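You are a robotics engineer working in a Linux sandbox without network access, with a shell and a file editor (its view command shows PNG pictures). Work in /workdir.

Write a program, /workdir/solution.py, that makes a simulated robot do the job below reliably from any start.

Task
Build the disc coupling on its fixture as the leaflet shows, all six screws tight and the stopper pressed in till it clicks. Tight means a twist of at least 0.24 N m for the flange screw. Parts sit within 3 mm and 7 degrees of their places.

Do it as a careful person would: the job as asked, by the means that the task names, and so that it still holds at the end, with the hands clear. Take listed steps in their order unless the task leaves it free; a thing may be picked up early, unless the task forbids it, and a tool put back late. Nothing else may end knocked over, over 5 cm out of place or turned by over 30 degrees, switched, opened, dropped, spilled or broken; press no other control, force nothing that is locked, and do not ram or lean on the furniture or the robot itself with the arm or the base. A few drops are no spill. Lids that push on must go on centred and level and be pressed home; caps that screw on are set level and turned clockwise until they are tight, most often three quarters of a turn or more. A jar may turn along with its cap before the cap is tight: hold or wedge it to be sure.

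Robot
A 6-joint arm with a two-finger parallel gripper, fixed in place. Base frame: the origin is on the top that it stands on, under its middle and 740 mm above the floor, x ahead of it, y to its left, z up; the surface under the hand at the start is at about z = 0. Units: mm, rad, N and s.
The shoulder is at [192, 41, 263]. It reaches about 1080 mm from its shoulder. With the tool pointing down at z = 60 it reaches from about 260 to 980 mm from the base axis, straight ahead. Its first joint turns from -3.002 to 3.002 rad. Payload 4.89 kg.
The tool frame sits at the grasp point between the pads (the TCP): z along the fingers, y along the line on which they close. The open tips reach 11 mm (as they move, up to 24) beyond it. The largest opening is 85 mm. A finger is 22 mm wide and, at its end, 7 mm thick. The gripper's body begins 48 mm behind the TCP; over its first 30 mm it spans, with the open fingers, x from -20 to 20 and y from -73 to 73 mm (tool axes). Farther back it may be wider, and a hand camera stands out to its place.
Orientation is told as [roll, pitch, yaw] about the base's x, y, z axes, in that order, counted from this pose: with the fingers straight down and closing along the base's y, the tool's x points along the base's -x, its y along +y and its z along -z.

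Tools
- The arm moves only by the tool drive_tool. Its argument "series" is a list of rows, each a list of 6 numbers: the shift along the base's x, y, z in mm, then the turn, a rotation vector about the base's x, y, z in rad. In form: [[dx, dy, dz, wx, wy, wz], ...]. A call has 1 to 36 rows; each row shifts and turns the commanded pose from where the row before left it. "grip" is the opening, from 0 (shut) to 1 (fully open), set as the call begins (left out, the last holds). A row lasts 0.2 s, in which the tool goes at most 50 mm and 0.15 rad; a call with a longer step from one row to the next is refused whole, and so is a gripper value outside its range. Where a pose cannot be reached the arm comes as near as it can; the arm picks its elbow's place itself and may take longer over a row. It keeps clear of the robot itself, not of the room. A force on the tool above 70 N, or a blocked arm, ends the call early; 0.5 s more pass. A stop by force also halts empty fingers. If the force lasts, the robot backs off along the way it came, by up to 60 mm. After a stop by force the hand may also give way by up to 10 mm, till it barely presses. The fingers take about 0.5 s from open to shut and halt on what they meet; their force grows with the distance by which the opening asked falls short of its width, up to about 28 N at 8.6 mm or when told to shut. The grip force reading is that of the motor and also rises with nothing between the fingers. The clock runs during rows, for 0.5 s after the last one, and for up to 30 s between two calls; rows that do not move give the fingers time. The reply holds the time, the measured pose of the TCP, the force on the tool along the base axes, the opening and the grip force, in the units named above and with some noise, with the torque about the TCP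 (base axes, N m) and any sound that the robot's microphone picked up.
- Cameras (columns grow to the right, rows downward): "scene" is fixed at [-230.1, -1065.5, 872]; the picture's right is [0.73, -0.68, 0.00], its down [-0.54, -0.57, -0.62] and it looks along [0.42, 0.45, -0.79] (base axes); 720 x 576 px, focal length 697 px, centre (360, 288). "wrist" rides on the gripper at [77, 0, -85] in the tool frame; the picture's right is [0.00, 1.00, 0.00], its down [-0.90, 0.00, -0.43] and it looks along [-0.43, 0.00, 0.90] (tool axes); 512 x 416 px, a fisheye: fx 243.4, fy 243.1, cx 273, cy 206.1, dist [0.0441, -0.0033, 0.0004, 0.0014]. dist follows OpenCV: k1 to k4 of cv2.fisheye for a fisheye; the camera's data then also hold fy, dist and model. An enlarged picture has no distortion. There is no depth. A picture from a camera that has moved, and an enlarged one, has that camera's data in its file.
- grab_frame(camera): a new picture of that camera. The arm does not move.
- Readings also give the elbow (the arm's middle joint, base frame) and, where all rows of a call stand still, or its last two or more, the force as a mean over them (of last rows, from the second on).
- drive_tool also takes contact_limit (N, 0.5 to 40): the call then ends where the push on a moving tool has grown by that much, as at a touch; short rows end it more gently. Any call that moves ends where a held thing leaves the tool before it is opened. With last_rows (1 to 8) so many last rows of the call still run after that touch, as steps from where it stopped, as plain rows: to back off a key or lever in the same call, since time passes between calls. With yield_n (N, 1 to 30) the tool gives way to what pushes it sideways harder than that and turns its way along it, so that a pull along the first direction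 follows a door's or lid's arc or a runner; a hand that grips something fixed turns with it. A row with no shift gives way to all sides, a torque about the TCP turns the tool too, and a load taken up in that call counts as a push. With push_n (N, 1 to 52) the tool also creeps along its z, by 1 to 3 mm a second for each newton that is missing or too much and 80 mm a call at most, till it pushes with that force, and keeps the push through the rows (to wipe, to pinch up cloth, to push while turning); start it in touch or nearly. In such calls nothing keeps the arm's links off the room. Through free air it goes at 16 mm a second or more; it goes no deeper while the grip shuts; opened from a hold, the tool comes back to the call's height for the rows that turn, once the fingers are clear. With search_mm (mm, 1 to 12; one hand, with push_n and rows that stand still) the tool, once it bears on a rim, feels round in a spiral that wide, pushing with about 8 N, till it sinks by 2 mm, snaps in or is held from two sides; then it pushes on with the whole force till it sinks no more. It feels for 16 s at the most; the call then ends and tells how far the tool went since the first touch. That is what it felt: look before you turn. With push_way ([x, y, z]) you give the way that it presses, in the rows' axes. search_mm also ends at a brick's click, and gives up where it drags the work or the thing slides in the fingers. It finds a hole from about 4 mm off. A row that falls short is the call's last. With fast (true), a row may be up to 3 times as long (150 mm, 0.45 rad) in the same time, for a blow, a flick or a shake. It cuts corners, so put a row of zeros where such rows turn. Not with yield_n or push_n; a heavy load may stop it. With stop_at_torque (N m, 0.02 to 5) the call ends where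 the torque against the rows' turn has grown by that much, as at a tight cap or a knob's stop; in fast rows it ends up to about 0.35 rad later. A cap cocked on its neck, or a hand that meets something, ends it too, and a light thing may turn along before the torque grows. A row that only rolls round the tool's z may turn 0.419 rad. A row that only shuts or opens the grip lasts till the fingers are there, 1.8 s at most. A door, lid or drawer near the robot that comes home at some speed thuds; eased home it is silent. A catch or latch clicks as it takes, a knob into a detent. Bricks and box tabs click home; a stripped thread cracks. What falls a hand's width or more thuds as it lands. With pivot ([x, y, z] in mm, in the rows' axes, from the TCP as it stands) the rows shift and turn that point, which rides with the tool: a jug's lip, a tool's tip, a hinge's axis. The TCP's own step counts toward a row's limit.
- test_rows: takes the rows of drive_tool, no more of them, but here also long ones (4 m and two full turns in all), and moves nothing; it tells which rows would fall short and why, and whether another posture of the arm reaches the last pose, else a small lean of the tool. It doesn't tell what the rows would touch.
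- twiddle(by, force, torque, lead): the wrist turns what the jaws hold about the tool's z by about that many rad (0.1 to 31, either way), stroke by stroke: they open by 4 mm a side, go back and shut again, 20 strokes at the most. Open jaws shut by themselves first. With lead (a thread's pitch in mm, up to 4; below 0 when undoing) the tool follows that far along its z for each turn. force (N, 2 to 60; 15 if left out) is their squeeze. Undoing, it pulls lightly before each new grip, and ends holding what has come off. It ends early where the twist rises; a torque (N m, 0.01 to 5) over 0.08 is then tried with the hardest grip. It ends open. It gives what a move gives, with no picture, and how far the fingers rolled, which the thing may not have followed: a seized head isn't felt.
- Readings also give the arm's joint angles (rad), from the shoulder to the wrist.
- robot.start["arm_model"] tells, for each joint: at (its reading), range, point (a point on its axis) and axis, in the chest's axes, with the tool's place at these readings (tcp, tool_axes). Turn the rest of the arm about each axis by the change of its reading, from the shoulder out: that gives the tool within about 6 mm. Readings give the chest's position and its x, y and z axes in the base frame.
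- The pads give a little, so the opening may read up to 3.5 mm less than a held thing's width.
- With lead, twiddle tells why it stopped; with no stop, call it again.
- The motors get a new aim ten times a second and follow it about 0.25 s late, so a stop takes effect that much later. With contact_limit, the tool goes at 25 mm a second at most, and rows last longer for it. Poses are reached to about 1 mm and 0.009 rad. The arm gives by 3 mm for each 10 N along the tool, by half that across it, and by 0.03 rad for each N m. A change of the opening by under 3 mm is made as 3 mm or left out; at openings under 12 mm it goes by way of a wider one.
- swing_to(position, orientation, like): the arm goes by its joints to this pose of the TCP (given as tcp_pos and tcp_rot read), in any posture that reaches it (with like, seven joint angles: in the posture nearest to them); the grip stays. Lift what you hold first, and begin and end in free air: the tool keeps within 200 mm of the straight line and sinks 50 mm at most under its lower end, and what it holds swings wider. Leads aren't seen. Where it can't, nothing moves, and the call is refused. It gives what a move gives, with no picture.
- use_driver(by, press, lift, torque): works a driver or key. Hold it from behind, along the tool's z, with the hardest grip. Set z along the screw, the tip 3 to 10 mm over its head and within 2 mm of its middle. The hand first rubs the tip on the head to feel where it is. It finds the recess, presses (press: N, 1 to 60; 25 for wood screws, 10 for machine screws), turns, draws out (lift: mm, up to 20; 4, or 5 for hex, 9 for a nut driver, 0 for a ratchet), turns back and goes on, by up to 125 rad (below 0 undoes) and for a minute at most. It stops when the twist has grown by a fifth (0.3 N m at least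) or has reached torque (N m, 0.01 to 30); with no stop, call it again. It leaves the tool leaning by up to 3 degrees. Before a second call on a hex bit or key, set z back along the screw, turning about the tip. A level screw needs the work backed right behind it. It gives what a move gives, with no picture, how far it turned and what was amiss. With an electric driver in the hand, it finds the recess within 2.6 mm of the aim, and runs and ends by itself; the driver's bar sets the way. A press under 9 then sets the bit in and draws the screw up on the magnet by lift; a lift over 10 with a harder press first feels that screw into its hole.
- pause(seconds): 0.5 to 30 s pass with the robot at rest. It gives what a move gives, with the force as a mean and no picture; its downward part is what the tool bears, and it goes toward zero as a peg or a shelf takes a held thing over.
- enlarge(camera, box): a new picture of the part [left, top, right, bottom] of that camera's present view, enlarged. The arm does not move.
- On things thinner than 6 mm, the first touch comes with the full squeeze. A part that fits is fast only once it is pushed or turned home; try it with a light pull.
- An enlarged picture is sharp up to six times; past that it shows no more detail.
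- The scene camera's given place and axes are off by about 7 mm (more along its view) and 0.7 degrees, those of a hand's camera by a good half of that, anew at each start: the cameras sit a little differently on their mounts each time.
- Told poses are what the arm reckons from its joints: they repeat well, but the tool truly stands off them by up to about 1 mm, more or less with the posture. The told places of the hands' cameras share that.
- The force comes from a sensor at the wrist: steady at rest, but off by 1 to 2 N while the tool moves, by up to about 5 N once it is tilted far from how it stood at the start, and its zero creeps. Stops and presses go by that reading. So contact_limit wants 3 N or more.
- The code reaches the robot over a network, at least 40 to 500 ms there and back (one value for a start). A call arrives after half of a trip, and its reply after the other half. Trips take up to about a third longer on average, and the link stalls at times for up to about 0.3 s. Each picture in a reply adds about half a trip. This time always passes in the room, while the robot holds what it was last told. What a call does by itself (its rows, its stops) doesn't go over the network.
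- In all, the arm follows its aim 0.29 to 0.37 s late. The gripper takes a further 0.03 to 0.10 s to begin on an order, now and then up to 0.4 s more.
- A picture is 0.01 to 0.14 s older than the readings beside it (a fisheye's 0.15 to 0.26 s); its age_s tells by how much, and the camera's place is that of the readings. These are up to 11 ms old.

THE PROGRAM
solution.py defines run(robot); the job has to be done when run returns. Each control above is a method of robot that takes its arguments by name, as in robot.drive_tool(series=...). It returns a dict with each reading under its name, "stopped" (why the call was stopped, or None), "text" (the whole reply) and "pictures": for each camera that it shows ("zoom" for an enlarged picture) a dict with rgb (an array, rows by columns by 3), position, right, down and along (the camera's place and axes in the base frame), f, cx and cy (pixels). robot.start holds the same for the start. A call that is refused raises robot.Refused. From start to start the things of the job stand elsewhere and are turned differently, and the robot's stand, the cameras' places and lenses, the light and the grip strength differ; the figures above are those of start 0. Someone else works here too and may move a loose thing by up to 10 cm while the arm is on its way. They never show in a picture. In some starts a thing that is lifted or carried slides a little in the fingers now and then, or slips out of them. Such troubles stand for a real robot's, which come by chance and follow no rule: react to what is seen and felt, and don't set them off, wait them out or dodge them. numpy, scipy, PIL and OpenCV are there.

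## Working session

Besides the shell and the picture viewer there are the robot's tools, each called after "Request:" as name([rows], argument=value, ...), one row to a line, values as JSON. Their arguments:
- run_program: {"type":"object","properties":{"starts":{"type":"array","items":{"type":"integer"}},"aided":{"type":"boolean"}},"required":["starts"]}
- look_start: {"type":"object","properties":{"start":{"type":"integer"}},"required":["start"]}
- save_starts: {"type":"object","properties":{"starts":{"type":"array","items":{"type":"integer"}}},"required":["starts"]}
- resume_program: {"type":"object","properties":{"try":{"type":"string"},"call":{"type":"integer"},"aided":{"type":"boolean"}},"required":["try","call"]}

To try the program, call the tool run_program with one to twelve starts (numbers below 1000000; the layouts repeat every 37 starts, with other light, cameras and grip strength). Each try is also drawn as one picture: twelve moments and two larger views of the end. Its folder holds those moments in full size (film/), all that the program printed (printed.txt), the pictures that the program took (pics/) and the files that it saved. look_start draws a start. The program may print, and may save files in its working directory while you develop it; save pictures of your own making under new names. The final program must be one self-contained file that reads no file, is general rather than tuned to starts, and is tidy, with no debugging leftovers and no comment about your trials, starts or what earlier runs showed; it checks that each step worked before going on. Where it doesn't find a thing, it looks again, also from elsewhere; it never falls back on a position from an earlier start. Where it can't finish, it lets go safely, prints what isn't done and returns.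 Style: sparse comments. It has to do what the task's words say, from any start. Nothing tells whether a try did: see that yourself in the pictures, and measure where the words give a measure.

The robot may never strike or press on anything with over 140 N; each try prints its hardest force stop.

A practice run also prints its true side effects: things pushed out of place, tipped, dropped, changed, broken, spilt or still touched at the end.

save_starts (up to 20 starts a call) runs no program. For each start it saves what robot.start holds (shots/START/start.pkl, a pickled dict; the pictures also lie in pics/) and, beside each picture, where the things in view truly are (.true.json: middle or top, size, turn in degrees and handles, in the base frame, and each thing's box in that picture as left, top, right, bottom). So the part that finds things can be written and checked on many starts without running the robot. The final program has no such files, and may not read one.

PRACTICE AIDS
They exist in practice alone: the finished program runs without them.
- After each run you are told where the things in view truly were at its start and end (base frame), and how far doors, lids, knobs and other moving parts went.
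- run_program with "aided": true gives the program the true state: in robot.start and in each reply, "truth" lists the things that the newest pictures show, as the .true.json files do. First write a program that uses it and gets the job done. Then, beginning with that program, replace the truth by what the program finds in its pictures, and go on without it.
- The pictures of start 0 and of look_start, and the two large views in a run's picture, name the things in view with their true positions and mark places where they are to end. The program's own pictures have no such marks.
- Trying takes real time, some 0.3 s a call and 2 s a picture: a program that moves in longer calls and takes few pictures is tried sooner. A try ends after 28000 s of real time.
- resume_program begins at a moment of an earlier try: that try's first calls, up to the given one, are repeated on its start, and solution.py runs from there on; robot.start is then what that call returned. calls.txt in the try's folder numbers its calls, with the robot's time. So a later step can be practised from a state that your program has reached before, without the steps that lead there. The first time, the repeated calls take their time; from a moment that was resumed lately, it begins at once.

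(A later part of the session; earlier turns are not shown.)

```bash
cd /workdir; ls; ls dev; wc -l src/*.py solution.py; cat dev/build.sh
```

```text
__pycache__
dev
pics
runs
shots
solution.py
src
start0
v
ba.json
ba.py
ba1.py
ba2.py
ba3.py
build.sh
cal0.py
dbg.py
dv.py
e1.py
e10.py
e2.py
e3.py
e4.py
e5.py
e6.py
e7.py
e8.py
e9.py
e_common.py
exp.sh
flt.sh
ld.py
lg.py
lib.py
mc.py
mc.sh
mcv.py
mk.sh
mock.py
mont.py
only_survey.py
rec.py
sm.py
sq.py
src_026
st.py
stress.py
sub.py
sv.py
t1.py
t10.py
t11.py
t12.py
t13.py
t14.py
t15.py
t16.py
t17.py
t18.py
t19.py
t2.py
t20.py
t21.py
t22.py
t23.py
t24.py
t25.py
t3.py
t30.py
t31.py
t32.py
t33.py
t4.py
t40.py
t41.py
t42.py
t43.py
t44.py
t45.py
t46.py
t47.py
t48.py
t5.py
t50.py
t51.py
t52.py
t53.py
t54.py
t55.py
t6.py
t60.py
t61.py
t62.py
t63.py
t64.py
t7.py
t8.py
t9.py
tap.py
tg.py
x0.py
   253 src/a_geom.py
   250 src/b_shapes.py
   243 src/c_vision.py
   141 src/d_arm.py
   380 src/e_survey.py
   327 src/f_plan.py
   429 src/g_bench.py
   396 src/h_job.py
  2527 solution.py
  4946 total
cd /workdir; cat src/*.py > solution.py; [ "$1" = final ] || cat dev/tap.py "$@" >> solution.py; python3 -m py_compile solution.py && wc -l solution.py
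```

Request:
run_program(starts=[126,127,128,129,130,132,133,134,135,136,137,139], aided=true)

```text
start 126: the program ran to its end; ended at 1560 s after 809 calls; force stops 0; side effects: none; picture: runs/028_start126/film.png
truly, at the start (base frame, mm): thick lobed hub middle [209.0, -492.0, 16.0], turned 174.0 degrees; flex disc middle [415.0, -650.0, 6.0], turned 88.0 degrees; thin lobed hub middle [388.0, -422.0, 16.0], turned 20.0 degrees; spacer bush middle [286.0, -546.0, 8.0], turned -178.0 degrees; spacer bush middle [434.0, -917.0, 8.0], turned 56.0 degrees; spacer bush middle [202.0, -925.0, 8.0], turned 167.0 degrees; spacer bush middle [191.0, -648.0, 8.0], turned -113.0 degrees; spacer bush middle [97.0, -607.0, 8.0], turned -43.0 degrees; spacer bush middle [140.0, -898.0, 8.0], turned 109.0 degrees; flange screw middle [376.0, -573.0, 7.0], turned -38.0 degrees; flange screw middle [287.0, -817.0, 7.0], turned 138.0 degrees; flange screw middle [441.0, -534.0, 7.0], turned 23.0 degrees; flange screw middle [434.0, -735.0, 7.0], turned 118.0 degrees; flange screw middle [82.0, -713.0, 7.0], turned -70.0 degrees; flange screw middle [232.0, -805.0, 7.0], turned -147.0 degrees; bore stopper middle [281.0, -751.0, 9.0], turned 152.0 degrees
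truly, at the end (base frame, mm): thick lobed hub middle [260.0, -651.0, 36.0], turned 148.0 degrees; flex disc middle [260.0, -651.0, 42.0], turned 28.0 degrees; thin lobed hub middle [261.0, -650.0, 74.0], turned -32.0 degrees; spacer bush middle [244.0, -620.0, 39.0], turned -179.0 degrees; flange screw middle [242.0, -680.0, 38.0], turned -93.0 degrees; flange screw middle [277.0, -682.0, 56.0], turned -108.0 degrees; flange screw middle [244.0, -620.0, 38.0], turned 102.0 degrees; flange screw middle [225.0, -650.0, 56.0], turned 130.0 degrees; flange screw middle [295.0, -651.0, 38.0], turned 16.0 degrees; flange screw middle [279.0, -621.0, 56.0], turned -18.0 degrees; bore stopper middle [260.0, -651.0, 91.0], turned 150.0 degrees; screw block middle [363.0, -804.0, 12.0], turned -90.0 degrees; leaflet middle [579.0, -680.0, 133.0], turned -90.0 degrees; key block middle [358.0, -956.0, 21.0], turned -87.0 degrees; stop sleeve middle [220.0, -280.0, 10.0], turned -90.0 degrees; rusty piston middle [350.0, -270.0, 63.0], turned -90.0 degrees
fitting a thick hub: the thick hub is not where it was
The coupling is built.
calls 809, robot 1560 s, real 3015 s

start 127: the program ran to its end; ended at 1529 s after 764 calls; force stops 0; side effects: none; picture: runs/028_start127/film.png
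truly, at the start (base frame, mm): thick lobed hub middle [426.0, -110.0, 16.0], turned -44.0 degrees; flex disc middle [614.0, -100.0, 6.0], turned -81.0 degrees; thin lobed hub middle [501.0, -4.0, 16.0], turned 167.0 degrees; spacer bush middle [297.0, -203.0, 8.0], turned -7.0 degrees; spacer bush middle [528.0, -251.0, 8.0], turned 81.0 degrees; spacer bush middle [655.0, -400.0, 8.0], turned 97.0 degrees; spacer bush middle [435.0, -215.0, 8.0], turned -4.0 degrees; spacer bush middle [372.0, -227.0, 8.0], turned 1.0 degrees; spacer bush middle [499.0, -218.0, 8.0], turned 137.0 degrees; flange screw middle [759.0, -120.0, 7.0], turned 37.0 degrees; flange screw middle [848.0, -197.0, 7.0], turned 78.0 degrees; flange screw middle [714.0, -329.0, 7.0], turned -63.0 degrees; flange screw middle [572.0, 72.0, 7.0], turned -7.0 degrees; flange screw middle [676.0, -48.0, 7.0], turned 153.0 degrees; flange screw middle [619.0, -263.0, 7.0], turned 97.0 degrees; bore stopper middle [566.0, -291.0, 9.0], turned -166.0 degrees
truly, at the end (base frame, mm): thick lobed hub middle [538.0, -170.0, 36.0], turned -47.0 degrees; flex disc middle [538.0, -170.0, 42.0], turned -47.0 degrees; thin lobed hub middle [537.0, -171.0, 74.0], turned 132.0 degrees; flange screw middle [530.0, -136.0, 56.0], turned 84.0 degrees; flange screw middle [563.0, -146.0, 38.0], turned 72.0 degrees; flange screw middle [546.0, -204.0, 38.0], turned -43.0 degrees; flange screw middle [571.0, -181.0, 56.0], turned 0.0 degrees; flange screw middle [512.0, -194.0, 56.0], turned -153.0 degrees; flange screw middle [504.0, -160.0, 38.0], turned 101.0 degrees; bore stopper middle [537.0, -170.0, 91.0], turned -154.0 degrees; screw block middle [719.0, -207.0, 12.0], turned -45.0 degrees; leaflet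 middle [786.0, 37.0, 133.0], turned -45.0 degrees; red hex key middle [832.0, -318.0, 60.0], turned -53.0 degrees; key block middle [832.0, -317.0, 21.0], turned -66.0 degrees; rusty piston middle [332.0, 163.0, 63.0], turned -45.0 degrees
fitting a bush: the bush is not where it was
The coupling is built.
calls 764, robot 1529 s, real 3106 s

start 128: the program ran to its end; ended at 1581 s after 885 calls; force stops 0; side effects: none; picture: runs/028_start128/film.png
truly, at the start (base frame, mm): thick lobed hub middle [79.0, -412.0, 16.0], turned -81.0 degrees; flex disc middle [371.0, -580.0, 6.0], turned 51.0 degrees; thin lobed hub middle [249.0, -330.0, 16.0], turned -166.0 degrees; spacer bush middle [139.0, -721.0, 8.0], turned -68.0 degrees; spacer bush middle [237.0, -819.0, 8.0], turned 3.0 degrees; spacer bush middle [194.0, -714.0, 8.0], turned 53.0 degrees; spacer bush middle [178.0, -874.0, 8.0], turned 163.0 degrees; spacer bush middle [103.0, -820.0, 8.0], turned -44.0 degrees; spacer bush middle [149.0, -792.0, 8.0], turned 72.0 degrees; flange screw middle [134.0, -535.0, 7.0], turned -141.0 degrees; flange screw middle [195.0, -792.0, 7.0], turned -138.0 degrees; flange screw middle [441.0, -721.0, 7.0], turned 48.0 degrees; flange screw middle [313.0, -688.0, 7.0], turned 8.0 degrees; flange screw middle [433.0, -775.0, 7.0], turned -138.0 degrees; flange screw middle [152.0, -602.0, 7.0], turned -138.0 degrees; bore stopper middle [168.0, -666.0, 9.0], turned -12.0 degrees
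truly, at the end (base frame, mm): thick lobed hub middle [261.0, -600.0, 36.0], turned -92.0 degrees; flex disc middle [259.0, -601.0, 42.0], turned 28.0 degrees; thin lobed hub middle [259.0, -601.0, 74.0], turned -152.0 degrees; flange screw middle [243.0, -569.0, 38.0], turned 162.0 degrees; flange screw middle [242.0, -630.0, 38.0], turned -107.0 degrees; flange screw middle [224.0, -599.0, 56.0], turned -177.0 degrees; flange screw middle [278.0, -571.0, 56.0], turned 39.0 degrees; flange screw middle [276.0, -631.0, 56.0], turned -55.0 degrees; flange screw middle [295.0, -601.0, 38.0], turned 164.0 degrees; bore stopper middle [258.0, -601.0, 92.0], turned 1.0 degrees; screw block middle [361.0, -753.0, 12.0], turned -89.0 degrees; leaflet middle [583.0, -610.0, 133.0], turned -90.0 degrees; red hex key middle [407.0, -896.0, 60.0], turned -58.0 degrees; key block middle [408.0, -897.0, 21.0], turned -72.0 degrees; stop sleeve middle [220.0, -230.0, 10.0], turned -90.0 degrees; rusty piston middle [350.0, -220.0, 63.0], turned -90.0 degrees
fitting a screw: the screw is not where it was
The coupling is built.
calls 885, robot 1581 s, real 3282 s

start 129: the program ran to its end; ended at 1466 s after 803 calls; force stops 0; side effects: none; picture: runs/028_start129/film.png
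truly, at the start (base frame, mm): thick lobed hub middle [55.0, -539.0, 16.0], turned -163.0 degrees; flex disc middle [384.0, -603.0, 6.0], turned 14.0 degrees; thin lobed hub middle [296.0, -404.0, 16.0], turned -76.0 degrees; spacer bush middle [234.0, -872.0, 8.0], turned 165.0 degrees; spacer bush middle [409.0, -874.0, 8.0], turned 88.0 degrees; spacer bush middle [438.0, -737.0, 8.0], turned 26.0 degrees; spacer bush middle [102.0, -647.0, 8.0], turned -26.0 degrees; spacer bush middle [175.0, -623.0, 8.0], turned -87.0 degrees; spacer bush middle [261.0, -818.0, 8.0], turned -180.0 degrees; flange screw middle [113.0, -739.0, 7.0], turned -167.0 degrees; flange screw middle [223.0, -483.0, 7.0], turned 79.0 degrees; flange screw middle [299.0, -686.0, 7.0], turned -68.0 degrees; flange screw middle [200.0, -659.0, 7.0], turned -167.0 degrees; flange screw middle [462.0, -783.0, 7.0], turned 42.0 degrees; flange screw middle [260.0, -768.0, 7.0], turned -94.0 degrees; bore stopper middle [164.0, -776.0, 9.0], turned -168.0 degrees
truly, at the end (base frame, mm): thick lobed hub middle [261.0, -600.0, 36.0], turned -92.0 degrees; flex disc middle [261.0, -601.0, 42.0], turned 28.0 degrees; thin lobed hub middle [262.0, -601.0, 74.0], turned -32.0 degrees; spacer bush middle [242.0, -630.0, 39.0], turned -13.0 degrees; flange screw middle [242.0, -630.0, 38.0], turned -116.0 degrees; flange screw middle [295.0, -601.0, 38.0], turned -39.0 degrees; flange screw middle [280.0, -571.0, 56.0], turned 134.0 degrees; flange screw middle [277.0, -632.0, 56.0], turned 43.0 degrees; flange screw middle [226.0, -600.0, 56.0], turned -177.0 degrees; flange screw middle [244.0, -569.0, 38.0], turned 78.0 degrees; bore stopper middle [261.0, -601.0, 91.0], turned -155.0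 degrees; screw block middle [362.0, -754.0, 12.0], turned -90.0 degrees; red hex key middle [310.0, -888.0, 60.0], turned -101.0 degrees; leaflet middle [579.0, -630.0, 133.0], turned -90.0 degrees; key block middle [310.0, -888.0, 21.0], turned -115.0 degrees; stop sleeve middle [220.0, -230.0, 10.0], turned -90.0 degrees
The coupling is built.
calls 803, robot 1466 s, real 3015 s

start 130: the program ran to its end; ended at 1312 s after 721 calls; force stops 0; side effects: none; picture: runs/028_start130/film.png
truly, at the start (base frame, mm): thick lobed hub middle [411.0, -238.0, 16.0], turned 150.0 degrees; flex disc middle [686.0, -198.0, 6.0], turned -45.0 degrees; thin lobed hub middle [496.0, -106.0, 16.0], turned 47.0 degrees; spacer bush middle [771.0, -219.0, 8.0], turned 36.0 degrees; spacer bush middle [894.0, -332.0, 8.0], turned 107.0 degrees; spacer bush middle [949.0, -423.0, 8.0], turned -32.0 degrees; spacer bush middle [574.0, -364.0, 8.0], turned -178.0 degrees; spacer bush middle [649.0, -388.0, 8.0], turned 40.0 degrees; spacer bush middle [504.0, -418.0, 8.0], turned -160.0 degrees; flange screw middle [631.0, -75.0, 7.0], turned -31.0 degrees; flange screw middle [743.0, -256.0, 7.0], turned -31.0 degrees; flange screw middle [574.0, -209.0, 7.0], turned -130.0 degrees; flange screw middle [723.0, -292.0, 7.0], turned -171.0 degrees; flange screw middle [754.0, -396.0, 7.0], turned 129.0 degrees; flange screw middle [587.0, -526.0, 7.0], turned -71.0 degrees; bore stopper middle [795.0, -568.0, 9.0], turned 42.0 degrees
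truly, at the end (base frame, mm): thick lobed hub middle [608.0, -312.0, 36.0], turned -166.0 degrees; flex disc middle [608.0, -312.0, 42.0], turned -46.0 degrees; thin lobed hub middle [609.0, -310.0, 74.0], turned 14.0 degrees; spacer bush middle [642.0, -321.0, 53.0], turned -59.0 degrees; flange screw middle [633.0, -287.0, 38.0], turned 4.0 degrees; flange screw middle [583.0, -336.0, 60.0], turned 156.0 degrees; flange screw middle [617.0, -345.0, 38.0], turned -75.0 degrees; flange screw middle [599.0, -278.0, 60.0], turned 44.0 degrees; flange screw middle [830.0, -340.0, 30.0], turned -57.0 degrees; flange screw middle [574.0, -302.0, 38.0], turned -164.0 degrees; bore stopper middle [795.0, -568.0, 9.0], turned 42.0 degrees; red hex key middle [772.0, -372.0, 60.0], turned 0.0 degrees; screw block middle [789.0, -348.0, 12.0], turned -45.0 degrees; leaflet middle [847.0, -98.0, 133.0], turned -44.0 degrees; key block middle [845.0, -465.0, 21.0], turned -50.0 degrees
fitting a bush: the bush slipped from the fingers
fitting a disc: the disc slipped from the fingers
tightening a screw: there is no room for the fingers at the key
fitting a screw: the screw slipped from the fingers
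fitting a screw: the hand cannot get at the screw
fitting a screw: the hand cannot get at the screw
fitting a screw: the hand cannot get at the screw
fitting a screw: the hand cannot get at the screw
fitting a screw: the hand cannot get at the screw
fitting a screw: the hand cannot get at the screw
fitting a screw: the hand cannot get at the screw
fitting a screw: the hand cannot get at the screw
Not done: fitting a screw failed
Not done: 1 x stopper not fitted
Not done: 1 x screw not fitted
Not done: 3 screws not tight
calls 721, robot 1312 s, real 2216 s

start 132: the program ran to its end; ended at 1672 s after 764 calls; force stops 0; side effects: none; picture: runs/028_start132/film.png
truly, at the start (base frame, mm): thick lobed hub middle [367.0, -192.0, 16.0], turned 131.0 degrees; flex disc middle [620.0, -116.0, 6.0], turned -44.0 degrees; thin lobed hub middle [543.0, -2.0, 16.0], turned -127.0 degrees; spacer bush middle [890.0, -517.0, 8.0], turned -177.0 degrees; spacer bush middle [770.0, -388.0, 8.0], turned 67.0 degrees; spacer bush middle [813.0, -179.0, 8.0], turned 153.0 degrees; spacer bush middle [706.0, -302.0, 8.0], turned -77.0 degrees; spacer bush middle [475.0, -460.0, 8.0], turned -117.0 degrees; spacer bush middle [475.0, -315.0, 8.0], turned 29.0 degrees; flange screw middle [699.0, -381.0, 7.0], turned 50.0 degrees; flange screw middle [606.0, -389.0, 7.0], turned -44.0 degrees; flange screw middle [508.0, -239.0, 7.0], turned 99.0 degrees; flange screw middle [760.0, -515.0, 7.0], turned 39.0 degrees; flange screw middle [595.0, -326.0, 7.0], turned -121.0 degrees; flange screw middle [948.0, -367.0, 7.0], turned -1.0 degrees; bore stopper middle [804.0, -545.0, 9.0], turned 136.0 degrees
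truly, at the end (base frame, mm): thick lobed hub middle [609.0, -241.0, 36.0], turned -167.0 degrees; flex disc middle [609.0, -241.0, 42.0], turned -47.0 degrees; thin lobed hub middle [610.0, -241.0, 74.0], turned -108.0 degrees; flange screw middle [634.0, -217.0, 38.0], turned 50.0 degrees; flange screw middle [617.0, -275.0, 38.0], turned -118.0 degrees; flange screw middle [575.0, -231.0, 38.0], turned 169.0 degrees; flange screw middle [601.0, -207.0, 56.0], turned 113.0 degrees; flange screw middle [583.0, -265.0, 56.0], turned 116.0 degrees; flange screw middle [642.0, -251.0, 56.0], turned -30.0 degrees; bore stopper middle [610.0, -241.0, 92.0], turned 148.0 degrees; screw block middle [790.0, -278.0, 12.0], turned -45.0 degrees; red hex key middle [870.0, -398.0, 60.0], turned -33.0 degrees; leaflet middle [857.0, -34.0, 133.0], turned -45.0 degrees; key block middle [870.0, -396.0, 21.0], turned -47.0 degrees; stop sleeve middle [318.0, -7.0, 10.0], turned -45.0 degrees; rusty piston middle [403.0, 92.0, 63.0], turned -45.0 degrees
fitting a bush: the bush is not where it was
The coupling is built.
calls 764, robot 1672 s, real 3238 s

start 133: the program ran to its end; ended at 883 s after 591 calls; force stops 0; side effects: none; picture: runs/028_start133/film.png
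truly, at the start (base frame, mm): thick lobed hub middle [129.0, -433.0, 16.0], turned 180.0 degrees; flex disc middle [314.0, -532.0, 6.0], turned -68.0 degrees; thin lobed hub middle [302.0, -358.0, 16.0], turned 100.0 degrees; spacer bush middle [207.0, -832.0, 8.0], turned 36.0 degrees; spacer bush middle [147.0, -537.0, 8.0], turned 84.0 degrees; spacer bush middle [55.0, -779.0, 8.0], turned -61.0 degrees; spacer bush middle [173.0, -898.0, 8.0], turned -131.0 degrees; spacer bush middle [22.0, -705.0, 8.0], turned 46.0 degrees; spacer bush middle [106.0, -590.0, 8.0], turned -96.0 degrees; flange screw middle [116.0, -827.0, 7.0], turned -52.0 degrees; flange screw middle [199.0, -698.0, 7.0], turned 109.0 degrees; flange screw middle [361.0, -877.0, 7.0], turned -97.0 degrees; flange screw middle [114.0, -642.0, 7.0], turned -164.0 degrees; flange screw middle [72.0, -539.0, 7.0], turned 121.0 degrees; flange screw middle [317.0, -665.0, 7.0], turned -86.0 degrees; bore stopper middle [401.0, -798.0, 9.0], turned -164.0 degrees
truly, at the end (base frame, mm): thick lobed hub middle [210.0, -601.0, 36.0], turned 148.0 degrees; flex disc middle [211.0, -600.0, 42.0], turned -91.0 degrees; thin lobed hub middle [302.0, -358.0, 16.0], turned 100.0 degrees; spacer bush middle [194.0, -570.0, 39.0], turned 34.0 degrees; spacer bush middle [147.0, -537.0, 8.0], turned 84.0 degrees; spacer bush middle [55.0, -779.0, 8.0], turned -61.0 degrees; spacer bush middle [106.0, -590.0, 8.0], turned -96.0 degrees; flange screw middle [116.0, -827.0, 7.0], turned -52.0 degrees; flange screw middle [194.0, -570.0, 38.0], turned 119.0 degrees; flange screw middle [361.0, -877.0, 7.0], turned -97.0 degrees; flange screw middle [114.0, -642.0, 7.0], turned -164.0 degrees; flange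 screw middle [192.0, -630.0, 42.0], turned -155.0 degrees; flange screw middle [245.0, -601.0, 42.0], turned -156.0 degrees; bore stopper middle [401.0, -798.0, 9.0], turned -164.0 degrees; red hex key middle [291.0, -934.0, 60.0], turned -71.0 degrees; key block middle [291.0, -934.0, 21.0], turned -85.0 degrees
Not done: tightening a screw failed
Not done: 3 x bush not fitted
Not done: 1 x thin hub not fitted
Not done: 1 x stopper not fitted
Not done: 3 x screw not fitted
Not done: 6 screws not tight
calls 591, robot 883 s, real 1499 s

start 134: the program ran to its end; ended at 1530 s after 802 calls; force stops 0; side effects: none; picture: runs/028_start134/film.png
truly, at the start (base frame, mm): thick lobed hub middle [91.0, -385.0, 16.0], turned -147.0 degrees; flex disc middle [354.0, -553.0, 7.0], turned 91.0 degrees; thin lobed hub middle [401.0, -306.0, 16.0], turned 32.0 degrees; spacer bush middle [186.0, -794.0, 8.0], turned -101.0 degrees; spacer bush middle [119.0, -539.0, 8.0], turned -87.0 degrees; spacer bush middle [114.0, -668.0, 8.0], turned -60.0 degrees; spacer bush middle [262.0, -428.0, 8.0], turned -95.0 degrees; spacer bush middle [195.0, -617.0, 8.0], turned -17.0 degrees; spacer bush middle [138.0, -499.0, 8.0], turned 81.0 degrees; flange screw middle [244.0, -659.0, 7.0], turned 166.0 degrees; flange screw middle [436.0, -617.0, 7.0], turned 16.0 degrees; flange screw middle [388.0, -822.0, 7.0], turned 135.0 degrees; flange screw middle [218.0, -469.0, 7.0], turned 99.0 degrees; flange screw middle [233.0, -928.0, 7.0], turned -82.0 degrees; flange screw middle [173.0, -552.0, 7.0], turned 111.0 degrees; bore stopper middle [49.0, -639.0, 9.0], turned -56.0 degrees
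truly, at the end (base frame, mm): thick lobed hub middle [261.0, -550.0, 36.0], turned -92.0 degrees; flex disc middle [260.0, -551.0, 42.0], turned 148.0 degrees; thin lobed hub middle [260.0, -551.0, 74.0], turned -33.0 degrees; flange screw middle [244.0, -520.0, 38.0], turned 60.0 degrees; flange screw middle [279.0, -521.0, 56.0], turned 51.0 degrees; flange screw middle [277.0, -582.0, 56.0], turned -53.0 degrees; flange screw middle [225.0, -550.0, 56.0], turned 49.0 degrees; flange screw middle [295.0, -551.0, 38.0], turned -39.0 degrees; flange screw middle [242.0, -580.0, 38.0], turned 80.0 degrees; bore stopper middle [259.0, -551.0, 92.0], turned -43.0 degrees; screw block middle [362.0, -705.0, 12.0], turned -90.0 degrees; leaflet middle [562.0, -610.0, 133.0], turned -91.0 degrees; red hex key middle [320.0, -852.0, 60.0], turned -98.0 degrees; key block middle [320.0, -853.0, 21.0], turned -112.0 degrees; stop sleeve middle [220.0, -180.0, 10.0], turned -90.0 degrees
The coupling is built.
calls 802, robot 1530 s, real 3083 s

start 135: the program ran to its end; ended at 1598 s after 866 calls; force stops 0; side effects: none; picture: runs/028_start135/film.png
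truly, at the start (base frame, mm): thick lobed hub middle [128.0, -502.0, 16.0], turned -36.0 degrees; flex disc middle [302.0, -330.0, 6.0], turned -80.0 degrees; thin lobed hub middle [386.0, -466.0, 16.0], turned -64.0 degrees; spacer bush middle [149.0, -648.0, 8.0], turned 180.0 degrees; spacer bush middle [226.0, -758.0, 8.0], turned 128.0 degrees; spacer bush middle [442.0, -685.0, 8.0], turned -106.0 degrees; spacer bush middle [272.0, -715.0, 8.0], turned -47.0 degrees; spacer bush middle [423.0, -883.0, 8.0], turned 52.0 degrees; spacer bush middle [174.0, -872.0, 8.0], turned -176.0 degrees; flange screw middle [133.0, -919.0, 7.0], turned -124.0 degrees; flange screw middle [392.0, -597.0, 7.0], turned -47.0 degrees; flange screw middle [208.0, -816.0, 7.0], turned -148.0 degrees; flange screw middle [182.0, -667.0, 7.0], turned 161.0 degrees; flange screw middle [108.0, -593.0, 7.0], turned 129.0 degrees; flange screw middle [62.0, -732.0, 7.0], turned 138.0 degrees; bore stopper middle [21.0, -632.0, 9.0], turned -91.0 degrees
truly, at the end (base frame, mm): thick lobed hub middle [259.0, -600.0, 36.0], turned 28.0 degrees; flex disc middle [260.0, -600.0, 42.0], turned 148.0 degrees; thin lobed hub middle [260.0, -600.0, 74.0], turned -32.0 degrees; flange screw middle [276.0, -631.0, 56.0], turned -49.0 degrees; flange screw middle [241.0, -630.0, 38.0], turned -116.0 degrees; flange screw middle [225.0, -599.0, 56.0], turned 168.0 degrees; flange screw middle [278.0, -571.0, 56.0], turned -95.0 degrees; flange screw middle [295.0, -601.0, 38.0], turned 5.0 degrees; flange screw middle [243.0, -570.0, 38.0], turned 114.0 degrees; bore stopper middle [259.0, -600.0, 91.0], turned -59.0 degrees; screw block middle [360.0, -753.0, 12.0], turned -91.0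 degrees; leaflet middle [580.0, -625.0, 133.0], turned -90.0 degrees; red hex key middle [302.0, -936.0, 60.0], turned -50.0 degrees; key block middle [304.0, -936.0, 21.0], turned -64.0 degrees; stop sleeve middle [220.0, -230.0, 10.0], turned -90.0 degrees; rusty piston middle [350.0, -220.0, 63.0], turned -90.0 degrees
fitting a thin hub: the thin hub slipped from the fingers
fitting a thin hub: the thin hub slipped from the fingers
The coupling is built.
calls 866, robot 1598 s, real 3078 s

start 136: the program ran to its end; ended at 1731 s after 776 calls; force stops 0; side effects: none; picture: runs/028_start136/film.png
truly, at the start (base frame, mm): thick lobed hub middle [300.0, -184.0, 16.0], turned 16.0 degrees; flex disc middle [683.0, -133.0, 6.0], turned 126.0 degrees; thin lobed hub middle [526.0, -75.0, 16.0], turned -35.0 degrees; spacer bush middle [635.0, -275.0, 8.0], turned -97.0 degrees; spacer bush middle [620.0, -14.0, 8.0], turned 118.0 degrees; spacer bush middle [694.0, -402.0, 8.0], turned 46.0 degrees; spacer bush middle [446.0, -351.0, 8.0], turned -41.0 degrees; spacer bush middle [575.0, -370.0, 8.0], turned 58.0 degrees; spacer bush middle [557.0, -486.0, 8.0], turned -75.0 degrees; flange screw middle [727.0, -431.0, 7.0], turned 130.0 degrees; flange screw middle [804.0, -526.0, 7.0], turned -108.0 degrees; flange screw middle [535.0, -305.0, 7.0], turned 134.0 degrees; flange screw middle [472.0, -164.0, 7.0], turned -132.0 degrees; flange screw middle [607.0, -130.0, 7.0], turned -73.0 degrees; flange screw middle [788.0, -372.0, 7.0], turned 79.0 degrees; bore stopper middle [631.0, -486.0, 9.0], turned 61.0 degrees
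truly, at the end (base frame, mm): thick lobed hub middle [572.0, -205.0, 36.0], turned 73.0 degrees; flex disc middle [573.0, -206.0, 42.0], turned -48.0 degrees; thin lobed hub middle [574.0, -206.0, 74.0], turned -108.0 degrees; flange screw middle [566.0, -171.0, 56.0], turned 100.0 degrees; flange screw middle [607.0, -216.0, 56.0], turned 46.0 degrees; flange screw middle [581.0, -239.0, 38.0], turned -71.0 degrees; flange screw middle [547.0, -229.0, 56.0], turned -176.0 degrees; flange screw middle [599.0, -181.0, 38.0], turned 162.0 degrees; flange screw middle [540.0, -195.0, 38.0], turned 153.0 degrees; bore stopper middle [573.0, -206.0, 91.0], turned 72.0 degrees; screw block middle [754.0, -243.0, 12.0], turned -45.0 degrees; leaflet middle [772.0, 33.0, 133.0], turned -43.0 degrees; red hex key middle [875.0, -338.0, 60.0], turned -4.0 degrees; key block middle [874.0, -340.0, 21.0], turned -18.0 degrees; stop sleeve middle [283.0, 28.0, 10.0], turned -45.0 degrees; rusty piston middle [368.0, 127.0, 63.0], turned -45.0 degrees
fitting a screw: the screw slipped from the fingers
The coupling is built.
calls 776, robot 1731 s, real 3194 s

start 137: the program ran to its end; ended at 1340 s after 750 calls; force stops 0; side effects: none; picture: runs/028_start137/film.png
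truly, at the start (base frame, mm): thick lobed hub middle [304.0, -190.0, 16.0], turned -31.0 degrees; flex disc middle [512.0, -88.0, 7.0], turned 30.0 degrees; thin lobed hub middle [377.0, 49.0, 16.0], turned 31.0 degrees; spacer bush middle [565.0, -532.0, 8.0], turned -73.0 degrees; spacer bush middle [406.0, -256.0, 8.0], turned -76.0 degrees; spacer bush middle [622.0, -293.0, 8.0], turned -59.0 degrees; spacer bush middle [514.0, -410.0, 8.0], turned -137.0 degrees; spacer bush middle [579.0, -365.0, 8.0], turned 100.0 degrees; spacer bush middle [659.0, -470.0, 8.0], turned 51.0 degrees; flange screw middle [610.0, -164.0, 7.0], turned -133.0 degrees; flange screw middle [854.0, -319.0, 7.0], turned 30.0 degrees; flange screw middle [447.0, -328.0, 7.0], turned -170.0 degrees; flange screw middle [552.0, -484.0, 7.0], turned -96.0 degrees; flange screw middle [704.0, -158.0, 7.0], turned -63.0 degrees; flange screw middle [762.0, -207.0, 7.0], turned 86.0 degrees; bore stopper middle [849.0, -255.0, 9.0], turned -64.0 degrees
truly, at the end (base frame, mm): thick lobed hub middle [503.0, -205.0, 36.0], turned -47.0 degrees; flex disc middle [502.0, -206.0, 42.0], turned -47.0 degrees; thin lobed hub middle [501.0, -205.0, 74.0], turned 13.0 degrees; flange screw middle [510.0, -239.0, 38.0], turned -118.0 degrees; flange screw middle [476.0, -230.0, 56.0], turned -80.0 degrees; flange screw middle [528.0, -181.0, 38.0], turned 46.0 degrees; flange screw middle [469.0, -195.0, 38.0], turned -146.0 degrees; flange screw middle [535.0, -216.0, 56.0], turned -16.0 degrees; flange screw middle [494.0, -172.0, 56.0], turned 84.0 degrees; bore stopper middle [501.0, -206.0, 91.0], turned -82.0 degrees; screw block middle [684.0, -243.0, 12.0], turned -45.0 degrees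; leaflet middle [749.0, -1.0, 133.0], turned -45.0 degrees; red hex key middle [777.0, -377.0, 60.0], turned -45.0 degrees; key block middle [777.0, -378.0, 21.0], turned -58.0 degrees; stop sleeve middle [212.0, 28.0, 10.0], turned -45.0 degrees; rusty piston middle [297.0, 127.0, 63.0], turned -45.0 degrees
The coupling is built.
calls 750, robot 1340 s, real 2813 s

start 139: the program ran to its end; ended at 1448 s after 796 calls; force stops 0; side effects: none; picture: runs/028_start139/film.png
truly, at the start (base frame, mm): thick lobed hub middle [402.0, -235.0, 16.0], turned -135.0 degrees; flex disc middle [644.0, -157.0, 6.0], turned -49.0 degrees; thin lobed hub middle [485.0, -128.0, 16.0], turned -98.0 degrees; spacer bush middle [693.0, -244.0, 8.0], turned -40.0 degrees; spacer bush middle [720.0, -282.0, 8.0], turned 79.0 degrees; spacer bush middle [730.0, -411.0, 8.0], turned -32.0 degrees; spacer bush middle [546.0, -543.0, 8.0], turned -156.0 degrees; spacer bush middle [820.0, -539.0, 8.0], turned 141.0 degrees; spacer bush middle [827.0, -484.0, 8.0], turned -50.0 degrees; flange screw middle [686.0, -433.0, 7.0], turned -166.0 degrees; flange screw middle [477.0, -328.0, 7.0], turned -148.0 degrees; flange screw middle [768.0, -445.0, 7.0], turned -121.0 degrees; flange screw middle [632.0, -462.0, 7.0], turned -157.0 degrees; flange screw middle [574.0, -577.0, 7.0], turned -98.0 degrees; flange screw middle [739.0, -332.0, 24.0], turned -48.0 degrees; bore stopper middle [885.0, -321.0, 9.0], turned 76.0 degrees
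truly, at the end (base frame, mm): thick lobed hub middle [609.0, -312.0, 36.0], turned -167.0 degrees; flex disc middle [609.0, -311.0, 42.0], turned -48.0 degrees; thin lobed hub middle [610.0, -312.0, 74.0], turned -108.0 degrees; spacer bush middle [617.0, -345.0, 39.0], turned 61.0 degrees; flange screw middle [602.0, -277.0, 56.0], turned 123.0 degrees; flange screw middle [634.0, -287.0, 38.0], turned -161.0 degrees; flange screw middle [583.0, -335.0, 56.0], turned -139.0 degrees; flange screw middle [642.0, -322.0, 56.0], turned -28.0 degrees; flange screw middle [617.0, -345.0, 38.0], turned -47.0 degrees; flange screw middle [575.0, -301.0, 38.0], turned -53.0 degrees; bore stopper middle [609.0, -311.0, 91.0], turned 59.0 degrees; screw block middle [790.0, -348.0, 12.0], turned -45.0 degrees; leaflet middle [857.0, -106.0, 133.0], turned -45.0 degrees; red hex key middle [930.0, -426.0, 60.0], turned -61.0 degrees; key block middle [930.0, -427.0, 21.0], turned -75.0 degrees; stop sleeve middle [318.0, -78.0, 10.0], turned -45.0 degrees
The coupling is built.
calls 796, robot 1448 s, real 2917 s
```

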